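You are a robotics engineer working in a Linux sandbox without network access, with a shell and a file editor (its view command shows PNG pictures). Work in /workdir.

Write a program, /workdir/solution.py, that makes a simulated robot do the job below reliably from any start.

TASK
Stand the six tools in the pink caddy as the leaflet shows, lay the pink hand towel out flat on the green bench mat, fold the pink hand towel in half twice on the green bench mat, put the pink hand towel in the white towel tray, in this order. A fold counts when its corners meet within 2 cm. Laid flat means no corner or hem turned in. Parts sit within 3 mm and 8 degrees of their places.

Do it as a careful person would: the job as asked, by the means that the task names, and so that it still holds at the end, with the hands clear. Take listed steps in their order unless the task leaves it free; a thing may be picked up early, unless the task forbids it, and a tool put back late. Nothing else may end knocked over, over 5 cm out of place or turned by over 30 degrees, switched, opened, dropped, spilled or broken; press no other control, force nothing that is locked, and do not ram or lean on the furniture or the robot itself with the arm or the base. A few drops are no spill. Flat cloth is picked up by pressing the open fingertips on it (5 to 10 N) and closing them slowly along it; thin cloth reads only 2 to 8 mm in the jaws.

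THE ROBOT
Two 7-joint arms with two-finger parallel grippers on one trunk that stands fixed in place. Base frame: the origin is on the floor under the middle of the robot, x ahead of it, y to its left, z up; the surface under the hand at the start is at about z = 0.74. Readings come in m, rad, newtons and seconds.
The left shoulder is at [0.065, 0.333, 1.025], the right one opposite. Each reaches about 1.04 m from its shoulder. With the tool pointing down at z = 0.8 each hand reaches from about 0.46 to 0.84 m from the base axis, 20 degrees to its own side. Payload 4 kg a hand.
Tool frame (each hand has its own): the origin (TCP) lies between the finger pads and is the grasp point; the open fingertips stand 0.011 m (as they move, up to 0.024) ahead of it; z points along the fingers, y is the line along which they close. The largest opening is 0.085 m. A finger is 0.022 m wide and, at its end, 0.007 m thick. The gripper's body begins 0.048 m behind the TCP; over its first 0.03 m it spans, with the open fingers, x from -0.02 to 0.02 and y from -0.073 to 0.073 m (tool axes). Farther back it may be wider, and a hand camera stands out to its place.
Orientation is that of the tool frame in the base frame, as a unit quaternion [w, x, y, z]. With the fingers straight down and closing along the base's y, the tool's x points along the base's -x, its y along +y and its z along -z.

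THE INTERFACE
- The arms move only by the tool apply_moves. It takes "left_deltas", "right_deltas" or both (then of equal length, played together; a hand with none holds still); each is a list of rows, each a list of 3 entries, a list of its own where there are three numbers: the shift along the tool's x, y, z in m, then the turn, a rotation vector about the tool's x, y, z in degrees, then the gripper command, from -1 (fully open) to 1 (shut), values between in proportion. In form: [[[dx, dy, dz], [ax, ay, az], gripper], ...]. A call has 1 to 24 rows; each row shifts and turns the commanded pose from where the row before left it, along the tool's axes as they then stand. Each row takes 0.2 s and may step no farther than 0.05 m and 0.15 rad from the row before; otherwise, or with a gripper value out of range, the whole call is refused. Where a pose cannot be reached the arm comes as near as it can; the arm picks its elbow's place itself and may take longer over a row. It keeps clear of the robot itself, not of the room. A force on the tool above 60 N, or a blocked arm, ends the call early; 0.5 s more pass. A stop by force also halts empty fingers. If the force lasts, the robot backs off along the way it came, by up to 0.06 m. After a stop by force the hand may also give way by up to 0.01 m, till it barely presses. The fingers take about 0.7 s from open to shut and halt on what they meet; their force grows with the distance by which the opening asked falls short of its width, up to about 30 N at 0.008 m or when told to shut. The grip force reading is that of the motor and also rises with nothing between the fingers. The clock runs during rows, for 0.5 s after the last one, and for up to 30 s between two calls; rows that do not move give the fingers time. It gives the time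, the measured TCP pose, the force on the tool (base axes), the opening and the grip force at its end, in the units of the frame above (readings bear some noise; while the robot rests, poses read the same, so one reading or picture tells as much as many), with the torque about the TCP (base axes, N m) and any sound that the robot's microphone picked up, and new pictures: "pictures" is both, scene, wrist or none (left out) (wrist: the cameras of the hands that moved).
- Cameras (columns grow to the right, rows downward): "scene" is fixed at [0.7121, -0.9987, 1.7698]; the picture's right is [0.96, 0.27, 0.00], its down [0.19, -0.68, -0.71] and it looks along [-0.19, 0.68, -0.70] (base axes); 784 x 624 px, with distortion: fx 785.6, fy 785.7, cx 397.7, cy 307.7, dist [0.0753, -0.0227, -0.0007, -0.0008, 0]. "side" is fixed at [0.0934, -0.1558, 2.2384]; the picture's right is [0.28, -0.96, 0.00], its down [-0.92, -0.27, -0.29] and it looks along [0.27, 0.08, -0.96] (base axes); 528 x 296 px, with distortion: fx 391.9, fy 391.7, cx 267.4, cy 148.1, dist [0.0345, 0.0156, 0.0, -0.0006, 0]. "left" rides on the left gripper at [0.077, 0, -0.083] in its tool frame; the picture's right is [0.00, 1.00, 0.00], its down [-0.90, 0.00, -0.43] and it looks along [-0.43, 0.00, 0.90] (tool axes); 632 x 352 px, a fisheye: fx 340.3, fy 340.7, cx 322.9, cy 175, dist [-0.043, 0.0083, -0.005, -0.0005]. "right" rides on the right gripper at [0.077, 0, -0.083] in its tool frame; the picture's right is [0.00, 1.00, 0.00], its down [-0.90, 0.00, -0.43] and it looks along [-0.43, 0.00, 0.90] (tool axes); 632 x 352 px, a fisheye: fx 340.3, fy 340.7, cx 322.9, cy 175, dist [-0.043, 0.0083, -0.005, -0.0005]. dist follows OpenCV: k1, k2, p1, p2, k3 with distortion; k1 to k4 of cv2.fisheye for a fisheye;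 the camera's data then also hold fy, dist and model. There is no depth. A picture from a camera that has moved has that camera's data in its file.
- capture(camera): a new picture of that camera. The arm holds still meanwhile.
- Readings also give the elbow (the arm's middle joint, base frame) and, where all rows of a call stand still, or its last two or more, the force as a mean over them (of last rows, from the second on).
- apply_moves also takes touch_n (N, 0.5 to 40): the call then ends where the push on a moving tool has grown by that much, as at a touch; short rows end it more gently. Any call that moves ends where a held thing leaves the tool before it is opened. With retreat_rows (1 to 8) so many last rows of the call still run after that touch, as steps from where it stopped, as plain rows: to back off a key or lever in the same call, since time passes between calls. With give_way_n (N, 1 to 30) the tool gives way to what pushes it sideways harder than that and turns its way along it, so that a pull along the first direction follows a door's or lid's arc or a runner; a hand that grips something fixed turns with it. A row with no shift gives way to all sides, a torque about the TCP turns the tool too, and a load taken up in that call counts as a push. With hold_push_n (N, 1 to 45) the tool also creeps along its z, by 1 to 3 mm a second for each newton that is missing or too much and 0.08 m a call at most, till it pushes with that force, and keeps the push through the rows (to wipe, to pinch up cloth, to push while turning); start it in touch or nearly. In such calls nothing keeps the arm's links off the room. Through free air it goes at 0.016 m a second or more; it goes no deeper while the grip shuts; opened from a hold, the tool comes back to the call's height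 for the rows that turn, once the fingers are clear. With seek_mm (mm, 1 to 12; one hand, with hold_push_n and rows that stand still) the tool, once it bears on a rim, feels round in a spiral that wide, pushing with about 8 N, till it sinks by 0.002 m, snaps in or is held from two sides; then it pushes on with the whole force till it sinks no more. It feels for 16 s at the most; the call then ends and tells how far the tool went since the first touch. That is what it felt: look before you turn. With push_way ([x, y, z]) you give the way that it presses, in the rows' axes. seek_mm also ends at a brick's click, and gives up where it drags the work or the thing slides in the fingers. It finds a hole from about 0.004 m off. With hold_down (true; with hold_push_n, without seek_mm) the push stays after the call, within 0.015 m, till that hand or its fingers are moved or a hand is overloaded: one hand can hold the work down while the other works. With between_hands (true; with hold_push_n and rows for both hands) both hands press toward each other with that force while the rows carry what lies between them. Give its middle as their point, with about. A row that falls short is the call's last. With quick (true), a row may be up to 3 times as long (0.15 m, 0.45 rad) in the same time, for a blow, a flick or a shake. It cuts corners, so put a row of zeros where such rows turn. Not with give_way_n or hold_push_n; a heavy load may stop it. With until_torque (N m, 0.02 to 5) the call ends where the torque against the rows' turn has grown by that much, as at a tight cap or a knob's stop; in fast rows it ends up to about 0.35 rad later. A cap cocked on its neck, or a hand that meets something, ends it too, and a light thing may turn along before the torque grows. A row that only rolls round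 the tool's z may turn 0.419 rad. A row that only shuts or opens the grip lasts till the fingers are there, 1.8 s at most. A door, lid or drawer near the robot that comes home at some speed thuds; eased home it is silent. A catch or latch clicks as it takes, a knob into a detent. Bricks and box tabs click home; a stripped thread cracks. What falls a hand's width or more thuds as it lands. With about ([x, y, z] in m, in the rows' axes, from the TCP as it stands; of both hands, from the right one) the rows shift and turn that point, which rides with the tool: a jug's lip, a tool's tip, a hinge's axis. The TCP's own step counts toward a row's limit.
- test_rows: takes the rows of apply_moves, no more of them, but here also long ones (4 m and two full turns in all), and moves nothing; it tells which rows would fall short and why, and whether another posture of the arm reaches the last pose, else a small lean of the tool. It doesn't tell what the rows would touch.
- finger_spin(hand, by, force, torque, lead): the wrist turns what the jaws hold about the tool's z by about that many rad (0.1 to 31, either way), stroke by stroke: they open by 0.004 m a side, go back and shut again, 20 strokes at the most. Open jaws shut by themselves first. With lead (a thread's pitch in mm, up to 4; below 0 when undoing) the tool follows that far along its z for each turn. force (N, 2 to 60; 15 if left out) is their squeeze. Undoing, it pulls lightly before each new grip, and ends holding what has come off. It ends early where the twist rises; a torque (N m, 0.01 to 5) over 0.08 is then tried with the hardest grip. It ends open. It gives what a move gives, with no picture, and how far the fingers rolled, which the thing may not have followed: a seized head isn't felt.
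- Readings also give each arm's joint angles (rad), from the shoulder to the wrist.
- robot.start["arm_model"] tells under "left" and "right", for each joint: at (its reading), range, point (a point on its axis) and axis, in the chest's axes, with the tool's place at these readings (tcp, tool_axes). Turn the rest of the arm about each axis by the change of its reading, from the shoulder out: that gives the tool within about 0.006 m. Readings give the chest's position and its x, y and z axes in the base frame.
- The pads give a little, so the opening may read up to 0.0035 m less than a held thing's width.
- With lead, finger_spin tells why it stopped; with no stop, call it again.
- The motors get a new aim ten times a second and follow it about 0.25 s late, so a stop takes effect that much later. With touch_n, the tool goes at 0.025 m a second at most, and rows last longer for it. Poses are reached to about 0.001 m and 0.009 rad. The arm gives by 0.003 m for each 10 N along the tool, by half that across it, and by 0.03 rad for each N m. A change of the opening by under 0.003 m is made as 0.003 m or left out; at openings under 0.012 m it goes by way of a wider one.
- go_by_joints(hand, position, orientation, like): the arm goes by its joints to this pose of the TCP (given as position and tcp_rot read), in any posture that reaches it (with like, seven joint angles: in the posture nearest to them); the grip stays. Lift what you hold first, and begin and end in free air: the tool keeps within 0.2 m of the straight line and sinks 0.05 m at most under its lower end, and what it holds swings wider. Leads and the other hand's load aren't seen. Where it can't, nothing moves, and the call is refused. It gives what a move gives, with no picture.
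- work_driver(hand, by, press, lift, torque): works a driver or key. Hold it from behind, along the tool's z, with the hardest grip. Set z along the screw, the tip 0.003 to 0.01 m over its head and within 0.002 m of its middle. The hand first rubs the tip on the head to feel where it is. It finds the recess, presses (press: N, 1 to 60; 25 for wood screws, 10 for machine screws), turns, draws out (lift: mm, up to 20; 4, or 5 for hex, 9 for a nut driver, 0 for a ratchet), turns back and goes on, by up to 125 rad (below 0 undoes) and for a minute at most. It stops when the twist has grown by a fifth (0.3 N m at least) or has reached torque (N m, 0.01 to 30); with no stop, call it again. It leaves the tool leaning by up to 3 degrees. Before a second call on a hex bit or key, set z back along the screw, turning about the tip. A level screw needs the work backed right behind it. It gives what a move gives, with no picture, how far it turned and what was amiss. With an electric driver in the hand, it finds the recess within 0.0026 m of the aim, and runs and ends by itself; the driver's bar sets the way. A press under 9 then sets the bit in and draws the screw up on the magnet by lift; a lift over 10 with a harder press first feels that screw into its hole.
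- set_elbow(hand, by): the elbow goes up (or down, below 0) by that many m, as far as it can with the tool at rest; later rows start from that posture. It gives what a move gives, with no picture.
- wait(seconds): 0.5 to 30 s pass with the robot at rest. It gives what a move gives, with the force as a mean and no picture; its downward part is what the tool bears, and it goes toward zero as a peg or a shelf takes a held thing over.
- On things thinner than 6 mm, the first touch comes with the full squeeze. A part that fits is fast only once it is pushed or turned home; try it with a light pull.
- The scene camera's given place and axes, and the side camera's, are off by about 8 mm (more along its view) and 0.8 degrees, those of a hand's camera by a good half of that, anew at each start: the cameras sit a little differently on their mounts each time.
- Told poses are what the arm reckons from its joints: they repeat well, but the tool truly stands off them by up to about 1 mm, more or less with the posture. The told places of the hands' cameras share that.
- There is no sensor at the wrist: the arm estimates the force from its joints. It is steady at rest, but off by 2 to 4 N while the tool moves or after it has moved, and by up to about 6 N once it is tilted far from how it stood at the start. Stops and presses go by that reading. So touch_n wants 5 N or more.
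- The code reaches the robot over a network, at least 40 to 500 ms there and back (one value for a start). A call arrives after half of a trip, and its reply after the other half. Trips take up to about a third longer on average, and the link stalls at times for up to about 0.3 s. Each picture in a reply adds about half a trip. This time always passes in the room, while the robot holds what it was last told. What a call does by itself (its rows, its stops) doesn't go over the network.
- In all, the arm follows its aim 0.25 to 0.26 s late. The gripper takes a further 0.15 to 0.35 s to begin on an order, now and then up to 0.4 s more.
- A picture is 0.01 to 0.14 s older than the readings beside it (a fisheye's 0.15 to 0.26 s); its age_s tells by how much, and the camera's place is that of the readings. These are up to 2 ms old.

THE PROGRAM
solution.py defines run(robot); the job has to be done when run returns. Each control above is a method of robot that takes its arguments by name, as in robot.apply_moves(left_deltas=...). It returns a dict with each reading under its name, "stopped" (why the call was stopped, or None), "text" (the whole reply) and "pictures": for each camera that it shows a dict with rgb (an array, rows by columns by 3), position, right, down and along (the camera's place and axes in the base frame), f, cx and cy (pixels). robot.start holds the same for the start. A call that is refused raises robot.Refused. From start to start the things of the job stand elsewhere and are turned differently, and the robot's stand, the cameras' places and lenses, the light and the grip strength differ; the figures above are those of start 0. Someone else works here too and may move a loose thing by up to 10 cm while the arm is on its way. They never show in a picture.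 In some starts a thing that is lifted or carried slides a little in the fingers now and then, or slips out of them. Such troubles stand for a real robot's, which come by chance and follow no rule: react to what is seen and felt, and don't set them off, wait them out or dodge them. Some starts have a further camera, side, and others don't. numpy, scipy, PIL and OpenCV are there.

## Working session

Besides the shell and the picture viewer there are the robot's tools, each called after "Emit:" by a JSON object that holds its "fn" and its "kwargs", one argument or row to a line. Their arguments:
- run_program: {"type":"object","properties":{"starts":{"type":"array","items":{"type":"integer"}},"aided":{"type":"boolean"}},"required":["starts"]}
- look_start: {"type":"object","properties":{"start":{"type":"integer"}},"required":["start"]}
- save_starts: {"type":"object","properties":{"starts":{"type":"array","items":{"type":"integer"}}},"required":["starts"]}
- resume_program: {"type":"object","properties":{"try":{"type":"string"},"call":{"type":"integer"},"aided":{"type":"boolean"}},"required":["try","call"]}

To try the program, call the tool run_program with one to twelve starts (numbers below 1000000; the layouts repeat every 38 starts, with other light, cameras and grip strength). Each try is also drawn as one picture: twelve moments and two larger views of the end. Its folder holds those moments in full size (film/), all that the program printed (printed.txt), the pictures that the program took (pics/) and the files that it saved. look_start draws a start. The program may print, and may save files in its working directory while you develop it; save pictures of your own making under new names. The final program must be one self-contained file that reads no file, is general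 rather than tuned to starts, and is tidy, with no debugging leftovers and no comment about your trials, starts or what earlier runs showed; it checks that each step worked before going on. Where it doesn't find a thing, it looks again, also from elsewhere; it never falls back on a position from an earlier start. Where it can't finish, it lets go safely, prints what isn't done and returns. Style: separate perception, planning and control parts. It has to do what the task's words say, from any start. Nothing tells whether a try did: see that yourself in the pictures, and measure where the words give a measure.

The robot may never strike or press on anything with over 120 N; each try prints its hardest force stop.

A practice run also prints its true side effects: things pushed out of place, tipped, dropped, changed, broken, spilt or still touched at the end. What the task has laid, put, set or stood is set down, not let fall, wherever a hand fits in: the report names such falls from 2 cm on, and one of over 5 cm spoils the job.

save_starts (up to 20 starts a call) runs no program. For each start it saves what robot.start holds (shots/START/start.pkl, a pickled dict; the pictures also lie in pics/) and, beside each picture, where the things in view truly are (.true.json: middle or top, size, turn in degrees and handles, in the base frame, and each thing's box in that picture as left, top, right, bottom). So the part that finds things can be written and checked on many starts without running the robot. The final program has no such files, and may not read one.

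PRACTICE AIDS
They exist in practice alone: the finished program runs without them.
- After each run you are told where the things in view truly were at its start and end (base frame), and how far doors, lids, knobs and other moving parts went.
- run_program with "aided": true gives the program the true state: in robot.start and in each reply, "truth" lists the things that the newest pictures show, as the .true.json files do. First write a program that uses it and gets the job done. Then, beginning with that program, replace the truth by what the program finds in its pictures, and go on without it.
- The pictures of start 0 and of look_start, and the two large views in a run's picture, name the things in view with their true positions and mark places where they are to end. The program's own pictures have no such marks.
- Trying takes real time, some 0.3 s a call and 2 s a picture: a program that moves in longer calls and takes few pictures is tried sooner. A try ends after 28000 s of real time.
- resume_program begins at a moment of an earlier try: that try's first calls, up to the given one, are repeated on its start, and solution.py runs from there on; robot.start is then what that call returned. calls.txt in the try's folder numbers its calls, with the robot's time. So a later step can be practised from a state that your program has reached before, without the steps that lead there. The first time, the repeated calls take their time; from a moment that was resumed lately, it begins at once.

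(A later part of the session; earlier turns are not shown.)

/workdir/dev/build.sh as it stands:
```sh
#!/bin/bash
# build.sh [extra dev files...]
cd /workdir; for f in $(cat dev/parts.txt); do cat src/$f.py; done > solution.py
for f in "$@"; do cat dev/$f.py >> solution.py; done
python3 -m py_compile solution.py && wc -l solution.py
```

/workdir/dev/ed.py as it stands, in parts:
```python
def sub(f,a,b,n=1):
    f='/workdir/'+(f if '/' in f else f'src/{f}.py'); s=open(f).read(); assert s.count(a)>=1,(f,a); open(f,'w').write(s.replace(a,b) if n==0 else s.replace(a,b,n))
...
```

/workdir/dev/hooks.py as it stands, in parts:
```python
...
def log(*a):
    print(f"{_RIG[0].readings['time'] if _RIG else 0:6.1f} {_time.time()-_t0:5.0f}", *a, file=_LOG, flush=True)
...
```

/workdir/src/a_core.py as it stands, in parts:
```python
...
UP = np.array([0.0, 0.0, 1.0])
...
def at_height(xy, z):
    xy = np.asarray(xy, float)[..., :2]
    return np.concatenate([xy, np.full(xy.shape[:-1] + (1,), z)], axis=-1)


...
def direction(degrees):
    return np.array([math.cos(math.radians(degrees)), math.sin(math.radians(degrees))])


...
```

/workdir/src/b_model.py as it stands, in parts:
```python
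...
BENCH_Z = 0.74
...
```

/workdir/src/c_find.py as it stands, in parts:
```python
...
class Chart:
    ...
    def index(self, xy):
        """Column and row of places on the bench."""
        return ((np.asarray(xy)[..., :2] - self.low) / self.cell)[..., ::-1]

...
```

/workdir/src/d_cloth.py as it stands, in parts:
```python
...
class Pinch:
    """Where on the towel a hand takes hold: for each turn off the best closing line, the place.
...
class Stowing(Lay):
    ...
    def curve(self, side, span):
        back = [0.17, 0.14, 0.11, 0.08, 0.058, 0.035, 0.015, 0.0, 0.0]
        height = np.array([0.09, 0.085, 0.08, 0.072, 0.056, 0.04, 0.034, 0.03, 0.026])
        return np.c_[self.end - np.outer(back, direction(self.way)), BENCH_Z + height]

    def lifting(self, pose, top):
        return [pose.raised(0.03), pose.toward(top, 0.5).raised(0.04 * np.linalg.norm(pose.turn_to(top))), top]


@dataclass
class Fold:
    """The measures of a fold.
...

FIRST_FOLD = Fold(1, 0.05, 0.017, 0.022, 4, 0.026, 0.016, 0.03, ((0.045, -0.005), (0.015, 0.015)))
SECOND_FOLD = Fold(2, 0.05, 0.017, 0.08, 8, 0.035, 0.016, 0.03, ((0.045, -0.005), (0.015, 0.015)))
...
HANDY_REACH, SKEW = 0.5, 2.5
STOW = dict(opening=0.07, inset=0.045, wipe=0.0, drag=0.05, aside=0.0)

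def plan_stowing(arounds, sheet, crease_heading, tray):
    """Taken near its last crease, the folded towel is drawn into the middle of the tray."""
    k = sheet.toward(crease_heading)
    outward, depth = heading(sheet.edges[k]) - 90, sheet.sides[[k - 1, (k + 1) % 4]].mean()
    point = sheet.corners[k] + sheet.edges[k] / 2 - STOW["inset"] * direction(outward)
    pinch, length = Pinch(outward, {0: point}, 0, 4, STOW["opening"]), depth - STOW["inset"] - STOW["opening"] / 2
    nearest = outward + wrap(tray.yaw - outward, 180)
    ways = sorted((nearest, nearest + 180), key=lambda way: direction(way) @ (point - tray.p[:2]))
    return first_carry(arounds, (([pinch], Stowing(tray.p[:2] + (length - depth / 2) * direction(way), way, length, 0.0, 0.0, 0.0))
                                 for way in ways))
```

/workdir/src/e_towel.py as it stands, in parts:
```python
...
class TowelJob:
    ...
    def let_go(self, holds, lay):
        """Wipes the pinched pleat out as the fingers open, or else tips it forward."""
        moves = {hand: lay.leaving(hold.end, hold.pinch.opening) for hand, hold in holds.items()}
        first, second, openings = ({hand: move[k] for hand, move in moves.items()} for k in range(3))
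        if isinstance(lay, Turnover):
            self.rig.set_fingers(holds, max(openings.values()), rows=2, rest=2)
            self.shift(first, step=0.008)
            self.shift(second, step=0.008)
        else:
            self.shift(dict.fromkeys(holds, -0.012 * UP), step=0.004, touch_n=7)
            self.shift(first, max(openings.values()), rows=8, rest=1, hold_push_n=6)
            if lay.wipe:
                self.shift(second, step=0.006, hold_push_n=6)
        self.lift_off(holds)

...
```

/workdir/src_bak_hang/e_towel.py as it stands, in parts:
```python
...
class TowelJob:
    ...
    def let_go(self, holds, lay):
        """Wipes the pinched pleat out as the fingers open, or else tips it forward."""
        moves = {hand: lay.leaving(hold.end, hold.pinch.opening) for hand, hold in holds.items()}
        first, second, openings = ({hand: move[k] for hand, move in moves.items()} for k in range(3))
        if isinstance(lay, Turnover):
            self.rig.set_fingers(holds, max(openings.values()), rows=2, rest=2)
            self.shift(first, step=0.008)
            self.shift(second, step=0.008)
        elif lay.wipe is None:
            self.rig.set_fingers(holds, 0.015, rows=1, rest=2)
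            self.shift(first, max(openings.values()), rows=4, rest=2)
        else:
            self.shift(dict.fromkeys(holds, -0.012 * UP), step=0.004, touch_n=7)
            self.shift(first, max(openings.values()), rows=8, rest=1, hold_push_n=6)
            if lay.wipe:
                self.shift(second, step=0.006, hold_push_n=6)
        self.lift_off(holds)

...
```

```bash
cd /workdir; cat dev/hooks.py dev/skip.py dev/film.py dev/res.py dev/x8.py dev/x9.py dev/st.py dev/tf.py
```

```text
# ---- development logging
import time as _time
_LOG = open("log.txt", "a"); _T = {}; _t0 = _time.time(); _RIG = []
np.set_printoptions(precision=4, suppress=True, linewidth=200)
def log(*a):
    print(f"{_RIG[0].readings['time'] if _RIG else 0:6.1f} {_time.time()-_t0:5.0f}", *a, file=_LOG, flush=True)
def _note(r):
    for x in r.get("truth") or []: _T[x["name"]] = x
_NAMES = {"caddy": "manicure caddy", "parts board": "left manicure caddy parts board"}
def _tr(shape):
    x = _T.get(_NAMES.get(shape.name, shape.name))
    return "" if not x or "centre" not in x else f"TRUE {x['centre']} yaw {x.get('yaw')} tilt {x.get('tilt')} z {x.get('foot_top_z')}"
def _ps(P): return "None" if P is None else f"{P.p} yaw {P.yaw:.1f} z {P.R[:,2].round(3)}"
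def _wrap(owner, name, after=None, before=None):
    f = owner[name] if isinstance(owner, dict) else getattr(owner, name)
    def g(*a, **k):
        if before: before(*a, **k)
        r = f(*a, **k)
        if after: after(r, *a, **k)
        return r
    if isinstance(owner, dict): owner[name] = g
    else: setattr(owner, name, g)
_N = [0]
def _called(r, rig, control, **k):
    L = rig.readings; _note(L); _N[0] += 1
    hands = [h for h in HANDS if h + "_deltas" in k or k.get("hand") == h]
    n = max([len(v) for kk, v in k.items() if kk.endswith("_deltas")] or [0])
    g = {kk: v for kk, v in k.items() if kk in ("touch_n", "hold_push_n", "seek_mm", "quick")}
    extra = [l[:200] for l in L["text"].split("\n") if l and not l.startswith(("left_", "right_", "time", "chest", "left joints", "right joints", "stops so", "hardest"))]
    log(f"  #{_N[0]} {control[:5]} {n or ''} {g or ''}", *[f"| {h[0]} {L[h+'_position']} e={((rig.pose(h).p-rig.aims[h].p)*1e3).round(1)} {np.degrees(rig.aims[h].turn_to(rig.pose(h))).round(1)} F={L[h+'_contact_force']} w={L[h+'_gripper_width']} gf={L[h+'_finger_force']}" for h in hands], (L["stopped"] or "")[:60], [x for x in extra if not x.startswith("stopped in row")] or "")
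_wrap(Rig, "call", _called)
def _init(r, rig, robot):
    _RIG[:] = [rig]; _note(robot.start); cap = robot.capture
    def capture(**k):
        x = cap(**k); _note(x); _N[0] += 1; log(f"  #{_N[0]} capture", k["camera"]); return x
    try: robot.capture = capture
    except Exception as e: log("no capture hook", e)
_wrap(Rig, "__init__", _init)
G = globals()
_QUIET = [0]
def _loud(name, after):
    def before(*a, **k): _QUIET[0] += 1
    def aft(r, *a, **k): _QUIET[0] -= 1; after(r, *a, **k)
    _wrap(G, name, aft, before)
_loud("find_holder", lambda r, sh, *a: log("find", sh.name, _ps(r), _tr(sh)))
_loud("find_tool", lambda r, sh, *a: log("find", sh.name, _ps(r), _tr(sh)))
_wrap(G, "find_mat", lambda r, *a: log("mat", _ps(r)))
_wrap(G, "find_tray", lambda r, *a: log("tray", _ps(r), _T.get("towel tray")))
_wrap(G, "track", lambda r, sh, *a, **k: _QUIET[0] or log("track", sh.name, r[1].met, "/", r[1].expected, (r[1].values * 1000).round(1), _ps(r[0]), _tr(sh)))
_wrap(G, "calibrate", lambda r, *a, **k: log("calibrate", (r[2].values * 1000).round(1), r[2].met, "/", r[2].expected))
def _held(r, tool, held, hand, view, tipped):
    x = _T.get(tool.name) or {}
    def e(P): return None if P is None or not x else ((np.array(x["centre"]) - (hand @ P).to_world(UP * tool.height / 2)) * 1e3).round(1)
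    log("INHAND", tool.name, "true-nominal", e(held), "true-fit", e(r), "fit tip", r and np.degrees(held.turn_to(r)).round(0), "tilt", x.get("tilt"), "yaw", x and round(wrap(x["yaw"] - (hand @ held).yaw, tool.symmetry), 1))
    _dump("held", tool=tool.name, held=(held.p, held.R), hand=(hand.p, hand.R), view=view.src)
_wrap(G, "find_held", _held)
_wrap(G, "plan_seating", lambda r, a, tool, *_: log("plan", tool.name, r))
_wrap(G, "plan_relay", lambda r, a, tool, pose: log("relay", tool.name, r and (r[0], _ps(r[1]))))
_wrap(G, "plan_route", lambda r, *a: (r is None or r.gap < 0.012) and log("route gap", r and r.gap))
def _sb(self, *a): Exception.__init__(self, *a); log("SETBACK", *a)
Setback.__init__ = _sb

import pickle as _pk
def _viewed(r, rig, camera, picture): r.src = (dict(picture), rig.mount_errors.get(camera), rig.greys.get(camera), rig.width(camera) if camera in HANDS else None, (rig.pose(camera).p, rig.pose(camera).R) if camera in HANDS else None)
_wrap(Rig, "view", _viewed)
def _dump(kind, **k):
    with open(f"d{_N[0]:03d}_{kind}.pkl", "wb") as f: _pk.dump(dict(k, truth=dict(_T)), f)

def _towel(tag=""):
    x = _T.get("pink hand towel") or {}
    c = np.array(x.get("own_corners", np.zeros((4, 3))))
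    d = lambda i, j: int(round(np.linalg.norm(c[i] - c[j]) * 1e3))
    log("TOWEL", tag, (c * 1000).round().astype(int).tolist(), "sides", [d(i, (i + 1) % 4) for i in range(4)], "diag", [d(0, 2), d(1, 3)], "open", x.get("lies_open"), "top", x.get("top_z"))
def _looked(r, job, *a, **k):
    s = Sheet(r); _towel("look")
    log("SHEET", (s.corners * 1000).round().astype(int).tolist(), "sides", (s.sides * 1000).round(), "dent %.1f" % (s.dent * 1e3), "blunt", (s.bluntness * 1000).round(), "area %.3f" % (area_of(r) / TOWEL_LENGTH / TOWEL_WIDTH))
    _dump("towel", view=job.view.src, outline=r, things={sh.name: (P.p, P.R) for sh, P in job.things.items()}, place=job.place)
_wrap(TowelJob, "look", _looked)
def _carry(job, holds, lay, *a, **k):
    fold = lay.wipe is None
    log("CARRY", *[f"{h} {H.pose.p} yaw {wrap(H.pose.yaw+180):.0f} cost {H.cost:.1f}" for h, H in holds.items()], "way", lay.way, "end", getattr(lay, "end", 0), "kind", ("F" if fold else "L") + str(next(iter(holds.values())).pinch.layers))
    _dump("carry", holds={h: (H.pose.p, H.pose.R) for h, H in holds.items()})
_wrap(TowelJob, "carry", None, _carry); _wrap(TowelJob, "turn_over", None, _carry)
def _co(r, view, corner, endward, sideward, inset, z):
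    x = _T.get("pink hand towel") or {}; c = np.array(x.get("own_corners", np.zeros((4, 3))))[:, :2]
    near = c[np.linalg.norm(c - corner, axis=1) < 0.045]; M = np.array([endward, sideward])
    log("CORNER", None if r is None else (M @ r * 1e3).round(1), "true", ((near - corner) @ M.T * 1e3).round(1).tolist())
    _dump("corner", view=view.src, args=(corner, endward, sideward, inset, z))
_wrap(G, "corner_offset", _co)
_wrap(G, "calibrate", lambda r, views, things, *a, **k: _dump("calib", views=[v.src for v in views], things={sh.name: (P.p, P.R) for sh, P in things.items()}, error=r[0]))

def _skip(self):
    self.bench.park(other(self.hand)); self.find_holders(); self.calibrate()
    for tool in TOOLS:
        x = _T.get(tool.name)
        if x and not x["tilt"]: self.things[tool] = upright(x["centre"], x["foot_top_z"][0], x["yaw"])
CaddyJob.run = _skip

_glide = Rig.glide; _FILM = [False]
def _g(rig, paths, *a, **k):
    n = len(next(iter(paths.values())))
    if n in (5, 9) and _FILM[0]: _towel("hang")
    r = _glide(rig, paths, *a, **k)
    if n in (4, 9) and _FILM[0]:
        if _FILM[0] > 1: rig.robot.capture(camera="scene")
        _towel("laid")
    return r
Rig.glide = _g
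_PICS = 1
def _cf(job, holds, lay): _FILM[0] = (not lay.wipe ) * _PICS
def _cf0(r, job, holds, lay): _FILM[0] = 0
_wrap(TowelJob, "carry", _cf0, _cf); _wrap(TowelJob, "turn_over", _cf0, _cf)

import os as _os, json as _json, glob as _glob
_RUN = int(_os.path.basename(_os.getcwd())[:3])
def resumed(robot, src):
    d = _pk.load(open(src, "rb")); log("keys", "arm_model" in robot.start)
    rig = Rig(robot); bench = Bench(rig)
    rig.mount_errors["left"], rig.greys["left"] = d["view"][1], d["view"][2]
    shapes = {s.name: s for s in [MAT, TRAY, CADDY, BOARD] + TOOLS}
    for n, P in d["things"].items(): bench.things[shapes[n]] = Pose(*P)
    job = TowelJob(bench); job.place = d["place"]
    return job, Sheet(d["outline"])
def side_look(job, point, way):
    """camera looks at the point from the bearing 'way'"""
    for pitch, out in ((-25, 0.0),):
        R = hand_axes(way + 180, pitch); look = R @ np.array([-0.43, 0, 0.9])
        pose = Pose(at_height(point, BENCH_Z) - look * 0.19 - R @ CAMERA_ON_HAND, R)
        job.rig.set_fingers(["left"], FULL_OPENING, rest=0)
        try: job.bench.travel("left", pose); job.rig.look("left")
        except Setback: pass
def right_cam(job, src):
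    job.rig.mount_errors["right"] = _pk.load(open(sorted(_glob.glob(f"/workdir/runs/{src}/d*_calib.pkl"))[1], "rb"))["error"]
def setf(fold, **k):
    log("VERDICT", " ".join(str(v).replace(" ", "") for v in k.values()))
    for a, b in k.items(): setattr(fold, a, b)

def run(robot):
    job, sheet = resumed(robot, "/workdir/runs/044_start7/d095_towel.pkl"); right_cam(job, "044_start7")
    for o, hem, h, rel, br in [(0.026, 0.008, 0.02, 0.02, ((0.012, 0.004), (0.015, 0.015))), (0.032, 0.011, 0.022, 0.022, ((0.02, 0.004), (0.015, 0.015))),
                               (0.038, 0.013, 0.024, 0.026, ((0.025, 0.008), (0.02, 0.008))), (0.05, 0.017, 0.026, 0.03, ((0.03, 0.012), (0.03, 0.003)))]:
        setf(FIRST_FOLD, opening=o, hem=hem, height=h, release=rel, brush=br, short=0.008)
        (holds, first), second = plan_folding(job.arounds(), sheet)
        if job.turn_over(holds, first):
            sheet = Sheet(job.look(z=BENCH_Z + 2 * CLOTH))
            job.carry(*plan_peeling(job.arounds(), sheet, first.way, job.place)); job.away = False
        sheet = job.spread()

def probe(job, sheet, corner, k, opening, push, back, layers, turn=0):
    rig = job.rig
    inward = unit(sheet.middle - corner); out = heading(-inward) + turn
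    point = corner + back * inward
    R = hand_axes(wrap(out + 90, 180) + 180 * (wrap(out + 90, 180) > 0) - 360 * (wrap(out + 90, 180) > 0))
    pose = by_fingertips(at_height(point, BENCH_Z + layers * CLOTH), R, opening)
    rig.set_fingers(["right"], opening, rest=0)
    job.bench.travel("right", pose.raised(0.05))
    job.pinch({"right": pose}, push); w = rig.width("right")
    job.shift({"right": 0.07 * UP}, step=0.02, rest=2)
    _towel(f"PROBE open {opening} push {push} back {back} w {w:.4f} {rig.width('right'):.4f}")
    job.shift({"right": -0.065 * UP}, step=0.02)
    rig.set_fingers(["right"], opening + 0.01, rows=4); job.lift_off(["right"]); _towel("after")
def run(robot):
    src = {47: "044_start26/d095", 48: "044_start8/d120"}[_RUN]
    job, sheet = resumed(robot, f"/workdir/runs/{src}_towel.pkl")
    job.bench.park("left"); job.rig.look("scene")
    for opening, push, back in [(0.022, 6, 0.04), (0.028, 6, 0.04), (0.034, 6, 0.045), (0.04, 6, 0.05)]:
        c = np.array(_T["pink hand towel"]["own_corners"]); corner = c[1, :2] if _RUN == 47 else c[c[:, 2].argmax(), :2]
        probe(job, sheet, corner, 0, opening, push, back, 2 if _RUN == 47 else 4)
import sys,re,glob,ast,numpy as np
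V='-v' in sys.argv
def fmt(v): return '%+d,%+d'%tuple(np.round(v))
for f in sorted(sum([glob.glob(f'/workdir/runs/{p}/log.txt') for p in sys.argv[1:]],[]),key=lambda f:int(f.split('start')[-1].split('/')[0].split('_')[0])):
    out=[]; kind=''; order=None; g=''; pend=False
    for l in open(f):
        if 'CARRY' in l:
            way=float(l.split(' way ')[1].split()[0]); kind=l.split()[-1]; out.append('|%s w%d'%(kind,round(way)))
            u=np.array([np.cos(np.radians(way)),np.sin(np.radians(way))]); M=np.array([u,[-u[1],u[0]]])
        m=re.findall(r' w=([0-9.]+)',l)
        if pend and m: out.append('g'+'/'.join('%.0f'%(float(x)*1e3) for x in m)); pend=False
        if 'hold_push' in l and m and float(m[0])<0.03: pend=True
        if 'left the' in l: out.append('SLIP')
        if 'tool passed' in l: out.append('FORCE')
        if 'SETBACK' in l: out.append('['+l.split('SETBACK')[1].strip()[:50]+']')
        if 'VERDICT' in l: out.append('<'+l.split('VERDICT')[1].strip()[:60]+'>')
        if 'TOWEL' in l:
            c=np.array(ast.literal_eval(re.search(r'\[\[.*?\]\]',l).group()),float); o=l.split(' open ')[1].split()[0]; tag=l.split('TOWEL')[1].split()[0]
            if tag=='hang':
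                if kind=='F1': rear=np.argsort(c[:,:2]@u)[:2]; rear=sorted(rear,key=lambda i:-c[i,:2]@M[1]); tops=rear
                if kind=='F2' : i=int(np.argmin([c[t,:2]@u for t in tops])); order=[3-tops[1-i],tops[1-i],tops[i],3-tops[i]]
            if tag!='look' and not V: continue
            if tag!='look': o=tag[:2]
            if kind=='F1' and tag!='hang': out.append(f"{o} L{fmt(M@(c[tops[0]]-c[3-tops[0]])[:2])} R{fmt(M@(c[tops[1]]-c[3-tops[1]])[:2])}")
            elif kind in('F2','L4') and order and not(kind=='F2' and tag=='hang'):
                h=max(np.linalg.norm(a[:2]-b[:2]) for a in c for b in c)
                out.append(f"{o} "+' '.join(fmt(M@(c[i]-c[order[0]])[:2]) for i in order[1:])+f" ={h:.0f} ^{float(l.split()[-1])*1000-740:.0f}")
            elif tag=='look': out.append(o)
    print(f.split('/')[-2][9:],' '.join(out).replace('|L1 ','|'))
exec(open('/workdir/dev/tw.py').read().split("if __name__")[0])
def zoom(run,d,res=0.001,W=300,H=260):
    v=mkview(d['view']); t=d['truth']['pink hand towel']; o=np.r_[np.array(t['centre'][:2])+[H*res/2,W*res/2],0.75]
    im=ortho(v,o,[0,-1,0],[-1,0,0],W,H,res); f=lambda c:(int((o[1]-c[1])/res),int((o[0]-c[0])/res))
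    for k,c in enumerate(t['own_corners']): cv2.circle(im,f(c),2,(0,255,255),1); cv2.putText(im,str(k),(f(c)[0]+3,f(c)[1]),0,0.35,(255,255,0),1)
    cv2.putText(im,f"{run[4:]} #{d['n']}",(3,12),0,0.45,(0,0,0),1); return im
if __name__=='__main__':
    n=int(sys.argv[1]); save([zoom(r,d) for r in sys.argv[2:] for d in list(towels(r))[-n:]],6 if n!=4 else 4)
```

```bash
cd /workdir; sed -n 1,60p runs/049_start7/log.txt | cut -c1-330; python dev/tf.py 8 049_start7
```

```text
   0.0     0 keys True
 302.0     0 VERDICT 0.026 0.008 0.02 0.02 ((0.012,0.004),(0.015,0.015)) 0.008
 302.0     3 CARRY left [0.4409 0.2001 0.7647] yaw 90 cost 0.0 right [ 0.4451 -0.0325  0.7647] yaw 90 cost 0.0 way 0.01733891769163947 end <bound method Turnover.end of Turnover(fold=Fold(layers=1, opening=0.026, hem=0.008, inset=0.022, lean=4, height=0.02, short=0.008, release=0.02, brush=((0.012, 0.004), (0.015, 0.015))), way=
 306.1     5   #1 apply 1  | l [0.6347, 0.0847, 1.1475] e=[ 0.5 -0.3  0.5] [-0.1  0.2 -0. ] F=[1.2, -2.1, -1.8] w=0.0258 gf=0.0 | r [0.56, -0.245, 1.04] e=[0. 0. 0.] [0. 0. 0.] F=[0.7, -1.0, -0.1] w=0.0255 gf=0.0  
 312.5    11   #2 go_by   | l [0.4413, 0.2798, 0.9308] e=[ 0.4 -0.3 -0.2] [ 0.1  0.2 -0.1] F=[0.9, -1.4, 2.2] w=0.0258 gf=0.0  
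 319.2    16   #3 go_by   | r [0.4451, -0.1126, 0.9315] e=[-0.  -0.1  0.5] [-0.  -0.1  0. ] F=[1.1, -1.0, 0.4] w=0.0258 gf=0.3  
 321.2    19   #4 apply 5  | l [0.4414, 0.2, 0.8696] e=[ 0.5 -0.1 -0.1] [-0.1  0.2 -0.1] F=[-0.3, -1.2, -0.4] w=0.0258 gf=0.1 | r [0.4448, -0.0324, 0.8698] e=[-0.3  0.1  0.1] [0.1 0.  0. ] F=[1.1, -0.6, -0.2] w=0.0258 gf=0.0  
 321.2    20   #5 capture left
 321.2    20 CORNER [2.  2.5] true [[0.5, -3.1]]
 321.2    22   #6 capture right
 321.2    22 CORNER [5.  4.5] true [[2.8, 3.5]]
 324.6    24   #7 apply 5  | l [0.4384, 0.2026, 0.778] e=[-0.5  0.  -0.7] [-0.1  0.2 -0.1] F=[-1.7, -3.1, -0.7] w=0.0258 gf=0.1 | r [0.4398, -0.037, 0.7785] e=[-0.3  0.  -0.2] [ 0.1 -0.  -0.1] F=[-0.3, -0.6, 1.2] w=0.0258 gf=0.0  
 326.5    27   #8 apply 5 {'touch_n': 10} | l [0.4395, 0.2024, 0.7651] e=[ 0.6 -0.2  2.4] [ 0.1  0.1 -0.1] F=[-2.0, -2.7, 3.9] w=0.0258 gf=0.2 | r [0.4401, -0.0366, 0.7659] e=[-0.   0.4  3.2] [ 0.3 -0.2 -0.1] F=[-1.6, -0.2, 6.4] w=0.0258 gf=0.5  
 328.5    31   #9 apply 5 {'hold_push_n': 8} | l [0.44, 0.2025, 0.7645] e=[ 1.1 -0.1  1.8] [ 0.5  0.1 -0.1] F=[-1.8, -2.9, 7.8] w=0.0262 gf=0.8 | r [0.4412, -0.0363, 0.7652] e=[1.1 0.7 2.5] [ 0.5 -0.1  0. ] F=[-1.8, -1.1, 7.5] w=0.0258 gf=0.5  
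 340.9    63   #10 apply 5 {'hold_push_n': 8} | l [0.4414, 0.2013, 0.7688] e=[0. 0. 0.] [0. 0. 0.] F=[0.9, -2.3, 9.3] w=0.0023 gf=27.4 | r [0.4414, -0.0361, 0.7664] e=[0. 0. 0.] [0. 0. 0.] F=[-1.6, -1.4, 7.8] w=0.0034 gf=7.6  
 342.8    68   #11 apply 5  | l [0.4393, 0.2022, 0.7729] e=[0. 0. 0.] [0. 0. 0.] F=[-0.1, -3.0, -1.6] w=0.0023 gf=27.9 | r [0.4402, -0.0364, 0.7694] e=[0. 0. 0.] [0. 0. 0.] F=[-0.8, 1.0, 0.6] w=0.003 gf=6.0  
 342.8    68 TOWEL hang [[440, 218, 756], [441, -52, 758], [781, -58, 743], [781, 221, 744]] sides [270, 340, 279, 341] diag [439, 436] open 1.0 top 0.759
 347.2    78   #12 apply 17  | l [0.5671, 0.2036, 0.8924] e=[-0.1 -0.4 -0.3] [-0.2 -0.2  0. ] F=[-0.9, -2.1, -1.8] w=0.0023 gf=27.7 | r [0.5755, -0.0377, 0.8926] e=[-0.5 -1.1  0.7] [0.2 0.4 0.2] F=[-1.3, -0.8, -3.0] w=0.0027 gf=5.4  
 347.2    80   #13 capture left
 347.2    80 CORNER [3.  6.5] true [[-2.3, 2.3]]
 347.2    83   #14 capture right
 347.2    83 CORNER [-2.5  4. ] true [[-4.0, 2.0]]
 352.4    93   #15 apply 14  | l [0.7298, 0.2121, 0.7831] e=[ 0.   0.2 -0.9] [-0.2 -0.2  0. ] F=[1.2, -1.7, -1.9] w=0.0023 gf=27.9 | r [0.7358, -0.0393, 0.7839] e=[ 0.4 -1.3  2. ] [0.4 0.2 0. ] F=[0.8, -0.6, 0.4] w=0.0027 gf=5.1  
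 352.4    93 TOWEL laid [[729, 227, 766], [736, -46, 767], [752, -55, 743], [751, 223, 744]] sides [273, 30, 278, 31] diag [284, 270] open 0.53 top 0.77
 354.8    98   #16 apply 4  | l [0.7295, 0.2121, 0.7829] e=[-0.3  0.2 -1.1] [-0.2 -0.3  0. ] F=[1.0, -1.6, -2.5] w=0.0198 gf=0.1 | r [0.7355, -0.0393, 0.7825] e=[ 0.1 -1.3  0.6] [ 0.3  0.3 -0.1] F=[1.2, -1.1, 0.7] w=0.0205 gf=0.1  
 356.1   101   #17 apply 2  | l [0.7409, 0.212, 0.7865] e=[-0.9  0.1 -1.5] [-0.3 -0.2  0. ] F=[-1.7, -2.5, -1.9] w=0.0198 gf=0.1 | r [0.747, -0.0397, 0.7866] e=[-0.4 -1.7  0.7] [ 0.3  0.3 -0.1] F=[0.0, -1.2, -2.0] w=0.0201 gf=0.1  
 357.8   103   #18 apply 3  | l [0.7554, 0.212, 0.8016] e=[-1.4  0.1 -1.4] [-0.2 -0.2  0. ] F=[-2.4, -1.3, -1.2] w=0.0198 gf=0.1 | r [0.7627, -0.0396, 0.8023] e=[ 0.3 -1.6  1.4] [ 0.3  0.3 -0.1] F=[1.3, -0.5, -1.0] w=0.0205 gf=0.0  
 359.6   105   #19 apply 4  | l [0.7563, 0.2115, 0.8622] e=[-0.5 -0.4 -0.8] [-0.2 -0.2  0. ] F=[1.7, -0.3, -2.7] w=0.0198 gf=0.0 | r [0.7565, -0.0411, 0.8628] e=[-0.4 -1.7  1.9] [0.4 0.3 0.1] F=[1.5, -0.3, -1.7] w=0.0205 gf=0.1  
 361.9   108   #20 apply 6  | l [0.7448, 0.2928, 0.9308] e=[-0.7 -1.  -0.2] [-0.2 -0.2  0. ] F=[-1.5, -0.8, -1.0] w=0.0198 gf=0.1 | r [0.7412, -0.124, 0.9329] e=[-0.8 -1.   1.9] [0.4 0.2 0. ] F=[0.3, 0.9, 0.6] w=0.0205 gf=0.1  
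 367.4   115   #21 go_by   | r [0.5597, -0.2453, 1.0406] e=[-0.3 -0.3  0.6] [-0.  -0.1  0.3] F=[-0.1, 0.7, 0.0] w=0.0205 gf=0.0  
 369.6   117   #22 apply 1  | l [0.7449, 0.2926, 0.9305] e=[-0.6 -1.2 -0.5] [-0.2 -0.2  0. ] F=[-0.9, -2.2, -1.1] w=0.0851 gf=0.1  
 376.3   126   #23 go_by   | l [0.6346, 0.0851, 1.1472] e=[0.1 0.1 0.1] [ 0.2 -0.1  0.1] F=[0.6, -0.5, -2.2] w=0.0851 gf=0.1  
 376.3   128   #24 capture left
 376.3   128 TOWEL look [[745, 228, 750], [755, -46, 755], [752, -55, 743], [751, 223, 744]] sides [274, 15, 278, 10] diag [283, 269] open 0.53 top 0.755
 376.3   128 SHEET [[576, 226], [579, -52], [757, -52], [752, 233]] sides [278. 177. 285. 176.] dent 4.0 blunt [2. 0. 4. 6.] area 0.500
 376.3   129 CARRY right [ 0.7162 -0.0273  0.7707] yaw 91 cost 0.6 left [0.7123 0.2021 0.7689] yaw 91 cost 0.0 way 0 end [0.7135 0.085 ] kind L2
 380.0   133   #25 apply 1  | l [0.6346, 0.0852, 1.1472] e=[0.1 0.2 0.1] [ 0.2 -0.1  0.1] F=[0.4, -0.6, -2.2] w=0.03 gf=0.1 | r [0.5599, -0.2452, 1.0403] e=[-0.1 -0.2  0.3] [ 0.  -0.1 -0.2] F=[0.3, -0.5, -0.2] w=0.0304 gf=0.1  
 386.6   143   #26 go_by   | l [0.7119, 0.2819, 0.931] e=[-0.4 -0.2  0. ] [-0.2 -0.  -0.2] F=[-1.5, -1.0, -0.4] w=0.03 gf=0.0  
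 392.2   152   #27 go_by   | r [0.7118, -0.1092, 0.9309] e=[-0.1 -0.3 -0.1] [ 0.2  0.1 -0.1] F=[-1.5, 0.2, 0.7] w=0.0304 gf=0.1  
 394.6   155   #28 apply 6  | l [0.7123, 0.202, 0.829] e=[-0.  -0.1  0.1] [-0.1 -0.1 -0.2] F=[0.3, -0.8, -1.3] w=0.03 gf=0.0 | r [0.7162, -0.0272, 0.8304] e=[ 0.   0.1 -0.3] [ 0.2  0.1 -0.2] F=[0.8, -1.2, -0.7] w=0.03 gf=0.0  
 396.3   158   #29 apply 3  | l [0.7117, 0.2022, 0.783] e=[-0.6  0.1  0.1] [-0.1 -0.1 -0.2] F=[1.4, -0.7, -2.1] w=0.03 gf=0.0 | r [0.7159, -0.0279, 0.7855] e=[-0.3 -0.6  0.8] [ 0.2  0.1 -0.1] F=[1.5, 0.3, -0.4] w=0.0304 gf=0.1  
 398.4   165   #30 apply 5 {'touch_n': 10} | l [0.7129, 0.2019, 0.7702] e=[ 0.6 -0.2  3.3] [ 0.  -0.2 -0.2] F=[0.5, -0.8, 5.2] w=0.0304 gf=0.5 | r [0.7169, -0.0273, 0.7723] e=[0. 0. 0.] [0. 0. 0.] F=[-0.5, -1.7, 3.3] w=0.0304 gf=0.5  
 400.4   175   #31 apply 5 {'hold_push_n': 8} | l [0.7129, 0.2022, 0.7694] e=[0.6 0.1 2.5] [ 0.2 -0.1 -0.2] F=[0.3, -0.4, 7.0] w=0.0304 gf=0.4 | r [0.717, -0.027, 0.7712] e=[ 0.1  0.3 -1.1] [0. 0. 0.] F=[-0.7, -2.4, 7.0] w=0.0304 gf=0.8  
 408.8   223   #32 apply 5 {'hold_push_n': 8} | l [0.7135, 0.2017, 0.7731] e=[0. 0. 0.] [0. 0. 0.] F=[0.6, -0.6, 8.1] w=0.0084 gf=25.0 | r [0.7199, -0.0261, 0.7741] e=[0. 0. 0.] [0. 0. 0.] F=[1.0, 0.7, 8.8] w=0.0091 gf=28.2  
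 410.7   236   #33 apply 5  | l [0.7124, 0.2019, 0.7761] e=[0. 0. 0.] [0. 0. 0.] F=[0.6, -1.8, 2.1] w=0.0061 gf=18.0 | r [0.7178, -0.026, 0.7768] e=[0. 0. 0.] [0. 0. 0.] F=[-0.1, 0.6, 5.0] w=0.008 gf=27.6  
 416.1   264   #34 apply 22  | l [0.3359, 0.198, 1.0866] e=[-0.6  0.8  0.6] [0.1 0.2 0.2] F=[0.1, -8.1, -2.8] w=0.0061 gf=17.8 | r [0.3361, -0.0326, 1.0838] e=[-0.4 -0.4 -1.7] [-0.3 -0.2  0. ] F=[-0.1, 5.6, -1.3] w=0.0065 gf=28.0  
 417.7   270   #35 apply 4 {'touch_n': 5} | l [0.3352, 0.1984, 1.0872] e=[0. 0. 0.] [0. 0. 0.] F=[-0.9, -7.9, -1.7] w=0.0061 gf=17.7 | r [0.3359, -0.0328, 1.0845] e=[0. 0. 0.] [0. 0. 0.] F=[0.8, 5.6, -0.6] w=0.0065 gf=28.0 stopped in row 3 (left hand): the force on the tool changed  
 423.4   299   #36 apply 24  | l [0.7134, 0.1971, 0.7871] e=[-0.1  2.2 -1.9] [-0.4 -0.2 -0. ] F=[0.9, -4.7, -0.4] w=0.0061 gf=17.7 | r [0.714, -0.0385, 0.7874] e=[0. 0. 0.] [0. 0. 0.] F=[-1.4, 5.2, 2.1] w=0.0065 gf=28.0  
 424.6   305   #37 apply 1  | l [0.7149, 0.1961, 0.776] e=[1.4 1.2 3. ] [-0. -0. -0.] F=[-0.4, -5.5, 5.3] w=0.0061 gf=17.7 | r [0.7165, -0.0385, 0.7774] e=[0. 0. 0.] [0. 0. 0.] F=[-0.8, 4.9, 9.6] w=0.0065 gf=27.9  
 426.3   313   #38 apply 4 {'touch_n': 7} | l [0.7169, 0.1953, 0.7766] e=[0. 0. 0.] [0. 0. 0.] F=[-1.6, -3.0, 3.2] w=0.0061 gf=17.5 | r [0.7182, -0.0382, 0.7783] e=[0. 0. 0.] [0. 0. 0.] F=[-0.9, 3.1, 3.6] w=0.0065 gf=27.6 stopped in row 4 (left hand): the force on the tool changed  
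 429.0   326   #39 apply 9 {'hold_push_n': 6} | l [0.7313, 0.1957, 0.7691] e=[0. 0. 0.] [0. 0. 0.] F=[-2.4, -3.1, 3.9] w=0.0353 gf=0.0 | r [0.734, -0.0374, 0.7743] e=[0. 0. 0.] [0. 0. 0.] F=[-0.5, -0.2, 5.3] w=0.0357 gf=1.0  
 431.0   335   #40 apply 5 {'hold_push_n': 6} | l [0.7564, 0.1954, 0.7683] e=[ 0.1 -0.3 -0.8] [0.1 0.1 0. ] F=[-2.1, -2.2, 6.1] w=0.0353 gf=0.7 | r [0.7582, -0.0361, 0.774] e=[-0.8  1.3 -0.3] [ 0.1 -0.3  0.1] F=[-1.5, 0.5, 6.9] w=0.0361 gf=1.2  
 432.8   342   #41 apply 4  | l [0.756, 0.196, 0.8237] e=[0. 0. 0.] [0. 0. 0.] F=[0.6, -1.3, -0.5] w=0.035 gf=0.0 | r [0.7574, -0.0358, 0.8283] e=[0. 0. 0.] [0. 0. 0.] F=[1.2, 0.5, 0.9] w=0.0353 gf=0.1  
 435.2   345   #42 apply 7  | l [0.744, 0.2783, 0.9321] e=[0.1 0.  1.1] [-0.  -0.2  0. ] F=[0.7, -1.6, -3.0] w=0.035 gf=0.1 | r [0.7428, -0.1198, 0.9314] e=[-0.2 -0.4  0.4] [ 0.1 -0.1 -0.1] F=[0.5, 0.5, 0.7] w=0.0353 gf=0.1  
 440.7   351   #43 go_by   | r [0.5601, -0.2452, 1.0402] e=[ 0.1 -0.2  0.2] [ 0.1 -0.   0.1] F=[0.0, 0.4, 1.2] w=0.0353 gf=0.1  
 442.7   354   #44 apply 1  | l [0.744, 0.2779, 0.9318] e=[ 0.1 -0.4  0.8] [ 0.1 -0.2  0.1] F=[0.3, -2.1, -2.6] w=0.0851 gf=0.2  
 449.3   362   #45 go_by   | l [0.6345, 0.0851, 1.1472] e=[0.  0.1 0.1] [ 0.1 -0.1  0. ] F=[0.3, 1.8, -2.4] w=0.0851 gf=0.0  
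 449.3   365   #46 capture left
 449.3   365 TOWEL look [[785, 220, 747], [784, -49, 745], [776, -53, 743], [790, 175, 743]] sides [269, 9, 228, 45] diag [273, 224] open 0.46 top 0.77
 449.3   365 SHEET [[622, 224], [634, -59], [784, -51], [788, 226]] sides [283. 151. 277. 166.] dent 6.2 blunt [6. 3. 4. 4.] area 0.444
```

View /workdir/view/v.png

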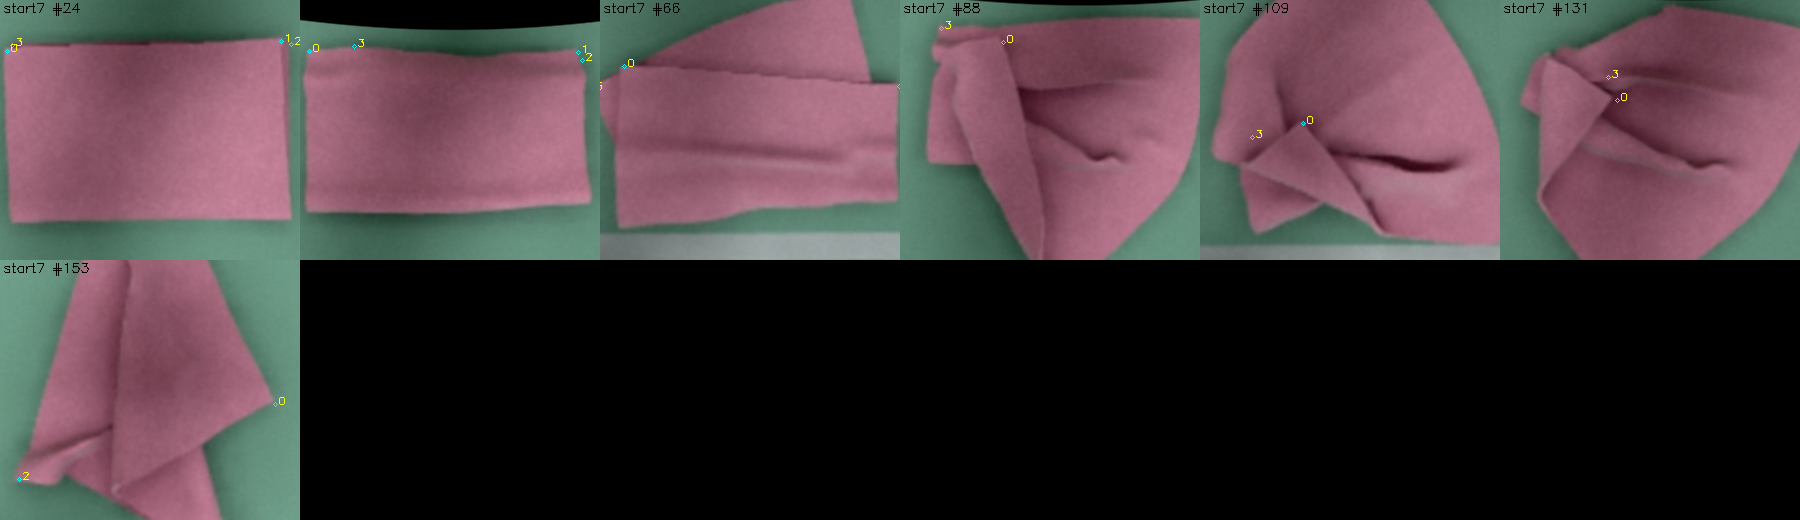

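```bash
cd /workdir; python dev/st.py '044_*' -v | sed 's/.*|F2/|F2/'; grep -n "TOWEL\|CARRY\|tray" runs/044_start8/log.txt | tail -8 | cut -c1-400; sed -n '/^class Surroundings/,/^def /p' src/d_plan.py
```

```text
|F2 w92 g6 la +6,-13 -19,-1 -56,+27 =74 ^73 0.27 +6,-13 +20,-6 +7,+18 =31 ^49 |L4 w-111 g14 ha -2,+14 -11,+3 +10,-6 =23 ^123 la +13,+19 +9,+7 +29,-5 =29 ^59 0.24 +9,+18 +4,+7 +26,-3 =27 ^57
|F2 w93 g7 la +3,-8 -32,+11 -73,+32 =86 ^82 0.28 +4,-8 +10,-6 -2,+12 =21 ^46 |L4 w-98 g18 ha -6,+5 -28,-7 -22,-10 =29 ^126 la +5,+9 +0,+0 +22,-5 =22 ^63 0.25 +5,+9 +1,+1 +23,-5 =23 ^53
|F2 w92 g7 la +5,-17 -16,-8 -53,+14 =65 ^65 0.27 +5,-16 +20,-9 +6,+12 =28 ^52 |L4 w-98 g18 ha +52,+13 +25,+5 +24,-8 =53 ^127 la +24,+28 +5,+8 +24,-8 =37 ^68 0.24 +33,+30 +16,+11 +36,-1 =45 ^66
|F2 w86 g8 la +7,+2 -10,-9 -48,-25 =61 ^65 0.27 +7,+2 +16,-5 +6,-16 =18 ^32 |L4 w-67 g18 ha -29,-14 -34,-11 -55,-7 =56 ^120 la -3,-5 -4,-3 +5,+8 =15 ^56 0.24 -3,-5 -4,-2 +7,+8 =16 ^46
|F2 w90 g7 la +7,-19 -25,-14 -44,+19 =64 ^64 0.27 +6,-19 +14,-12 +1,+13 =32 ^51 |L4 w-61 g15 ha +1,+11 -14,-4 -3,-21 =32 ^134 la +9,+15 +5,-2 +24,-13 =32 ^71 0.26 +15,+18 +9,+1 +28,-11 =31 ^61
|F2 w89 g7 la +4,-14 -12,-5 -49,+29 =69 ^66 0.26 +5,-14 +26,-10 +20,+15 =33 ^49 |L4 w-116 g12 ha +53,+14 +3,+0 +12,-20 =55 ^122 la +38,+17 +7,-7 +18,-27 =48 ^60 0.24 +44,+15 +7,-9 +20,-28 =49 ^64
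|F2 w-89 g7 la +7,-2 -5,-16 -43,-25 =55 ^74 0.28 +6,+0 +31,-4 +22,-15 =31 ^34 |L4 w-84 g16 ha -8,-5 -15,-5 -32,+7 =33 ^122 la +10,-11 -10,-9 +4,+1 =20 ^58 0.24 +10,-10 -10,-10 +4,+2 =20 ^46
|F2 w92 g7 la +7,-1 -13,+6 -56,+20 =67 ^69 0.25 +7,-1 +27,+3 +17,+12 =27 ^46 |L4 w-117 g21 ha -5,+21 -21,+12 -21,+13 =25 ^130 la +20,+17 -8,+7 +8,+6 =29 ^68 0.24 +19,+15 -8,+7 +8,+5 =28 ^56
125: 276.6   556 CARRY right [ 0.3941 -0.1415  0.7632] yaw 176 cost 0.0 way 85.87180677391363 end <bound method Turnover.end of Turnover(fold=Fold(layers=2, inset=0.06, lean=8, height=0.035, short=0.01), way=85.87180677391363, length=np.float64(0.2830259346353198), skew=0.0, starts={1: array([ 0.3943, -0.1387])}, goals={1: array([0.3508, 0.1081])})> kind F2
137: 295.9   588 TOWEL hang [[347, 102, 743], [357, -153, 745], [337, -132, 781], [345, 108, 753]] sides [255, 46, 242, 12] diag [237, 261] open 0.49 top 0.781
142: 301.6   606 TOWEL laid [[345, 97, 743], [366, 47, 773], [353, 86, 801], [343, 104, 753]] sides [62, 50, 52, 12] diag [60, 65] open 0.26 top 0.805
151: 316.2   631 TOWEL look [[345, 97, 743], [361, 102, 762], [351, 113, 754], [343, 104, 748]] sides [25, 17, 13, 9] diag [20, 23] open 0.27 top 0.772
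153: 316.2   631 CARRY right [0.4286 0.006  0.7678] yaw 178 cost 0.0 way -67.4999999999325 end [ 0.5314 -0.3425] kind L4
164: 338.4   686 TOWEL hang [[410, -225, 748], [382, -177, 787], [387, -198, 759], [386, -204, 750]] sides [68, 35, 11, 32] diag [37, 46] open 0.14 top 0.86
166: 341.7   700 TOWEL laid [[432, -309, 747], [441, -311, 770], [428, -306, 758], [426, -308, 752]] sides [25, 18, 7, 8] diag [12, 24] open 0.19 top 0.796
174: 354.4   730 TOWEL look [[432, -311, 747], [442, -314, 769], [429, -308, 758], [426, -310, 753]] sides [24, 18, 6, 9] diag [12, 23] open 0.24 top 0.786
class Surroundings:
    """What one arm has to keep clear of: things, furniture and the other arm."""

    def __init__(self, arm, things, other_arm=None, other_joints=None):
        self.arm, self.mat, self.things = arm, things[MAT], without(things)
        self.other_balls = other_arm and other_arm.balls(other_joints)
        self.other_hand = other_arm and other_arm.forward(other_joints)[0]

    def fixed_gap(self, points, radii=0.0):
        return min((FURNITURE.gaps(self.mat.to_local(points)) - radii).min(), (ROBOT_STAND.gaps(points) - radii).min())

    def gap(self, pose, load, q=None, ignore=()):
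        """The least distance from the hand and its load, and with q from the arm, to anything."""
        gaps = [AMPLE]
        for shape, place in load.items():
            gaps.append(self.fixed_gap((pose @ place).to_world(shape.wireframe)))
            gaps += [gap_between(shape, pose @ place, *thing) for thing in self.things.items() if thing[0] not in ignore]
            if self.other_hand:
                gaps.append(gap_between(shape, pose @ place, gripper(FULL_OPENING), self.other_hand))
        if q is not None:
            centres, radii = self.arm.balls(q)
            gaps.append(self.fixed_gap(centres[4:], radii[4:]))
            if self.other_balls:
                gaps.append(gap_of_balls((centres, radii), self.other_balls))
        return min(gaps)

    def leaflet_gap(self, pose, load):
        return min(LEAFLET_SPACE.gaps(self.mat.to_local((pose @ place).to_world(shape.wireframe))).min()
                   for shape, place in load.items())

    def ascent(self, pose, load, extra=0.0):
        """Poses that lead from this one up to where the hand and its load pass over everything."""
        rise = CEILING + extra - lowest(load, pose)
        heights = np.linspace(0, rise, math.ceil(rise / 0.025) + 1)[1:] if rise > 0.005 else []
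        return [self.arm.within_reach(pose.raised(height)) for height in heights]


def gap_of_balls(first, second):
```

```bash
cd /workdir; cat dev/ed.py; python - <<'E'
import sys; sys.path.insert(0,'dev')
from ed import *
sub('src/d_cloth.py','FIRST_FOLD = Fold(1, 0.05, 0.017, 0.022, 4, 0.026, 0.016, 0.03, ((0.045, -0.005), (0.015, 0.015)))','FIRST_FOLD = Fold(1, 0.026, 0.008, 0.022, 4, 0.02, 0.008, 0.02, ((0.012, 0.004), (0.015, 0.015)))')
sub('src/d_cloth.py','''0.034, 0.03, 0.026])
        return np.c_[self.end - np.outer(back, direction(self.way)), BENCH_Z + height]
''','''0.034, 0.03, 0.026])
        return np.c_[self.end - np.outer(back, direction(self.way)), BENCH_Z + height]

    def leaving(self, R, opening):
        if self.wipe is not None:
            return super().leaving(R, opening)
        ahead = at_height(direction(self.way), 0.0)
        return 0.015 * ahead + 0.004 * UP, 0.012 * ahead + 0.02 * UP, 0.035
''')
sub('src/d_cloth.py','Pinch(outward, {0: point}, 0, 4, STOW["opening"])','Pinch(outward, {0: point}, 0, 4, STOW["opening"], STOW["lean"])')
sub('src/d_cloth.py','way, length, 0.0, 0.0, 0.0))','way, length, 0.0, 0.0, STOW["wipe"]))')
sub('src/d_cloth.py','wipe=0.0, drag=0.05, aside=0.0)','wipe=0.0, lean=0)')
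sub('src/e_towel.py','if isinstance(lay, Turnover):','if lay.wipe is None:')
sub('dev/hooks.py','fold = lay.wipe is None','fold = isinstance(lay, Turnover)')
sub('dev/hooks.py',' "end", getattr(lay, "end", 0),',' "end", 0 if fold else lay.end,')
E
cat > dev/var.py <<'E'

import os as _os
_S = int(_os.getcwd().split("start")[-1].split("_")[0]); _K = [1, 2, 3, 5, 7, 8, 9, 10, 11, 12, 14, 15].index(_S)
SECOND_FOLD.inset = 0.086
if _K % 2: SECOND_FOLD = Fold(2, 0.036, 0.013, 0.086, 8, 0.028, 0.012, 0.026, ((0.022, 0.003), (0.015, 0.015)))
STOW.update([dict(), dict(opening=0.06, inset=0.022, lean=-11, wipe=None), dict(opening=0.06, inset=0.036, wipe=None)][_K % 3])
log("VERDICT", "f2", SECOND_FOLD.opening, "stow", _K % 3)
E
dev/build.sh hooks skip film var
```

```text
def sub(f,a,b,n=1):
    f='/workdir/'+(f if '/' in f else f'src/{f}.py'); s=open(f).read(); assert s.count(a)>=1,(f,a); open(f,'w').write(s.replace(a,b) if n==0 else s.replace(a,b,n))
def cut(f,a,b,new):
    f='/workdir/'+(f if '/' in f else f'src/{f}.py'); s=open(f).read(); i=s.index(a); j=s.index(b,i) if b else len(s); open(f,'w').write(s[:i]+new+s[j:])
2471 solution.py
```

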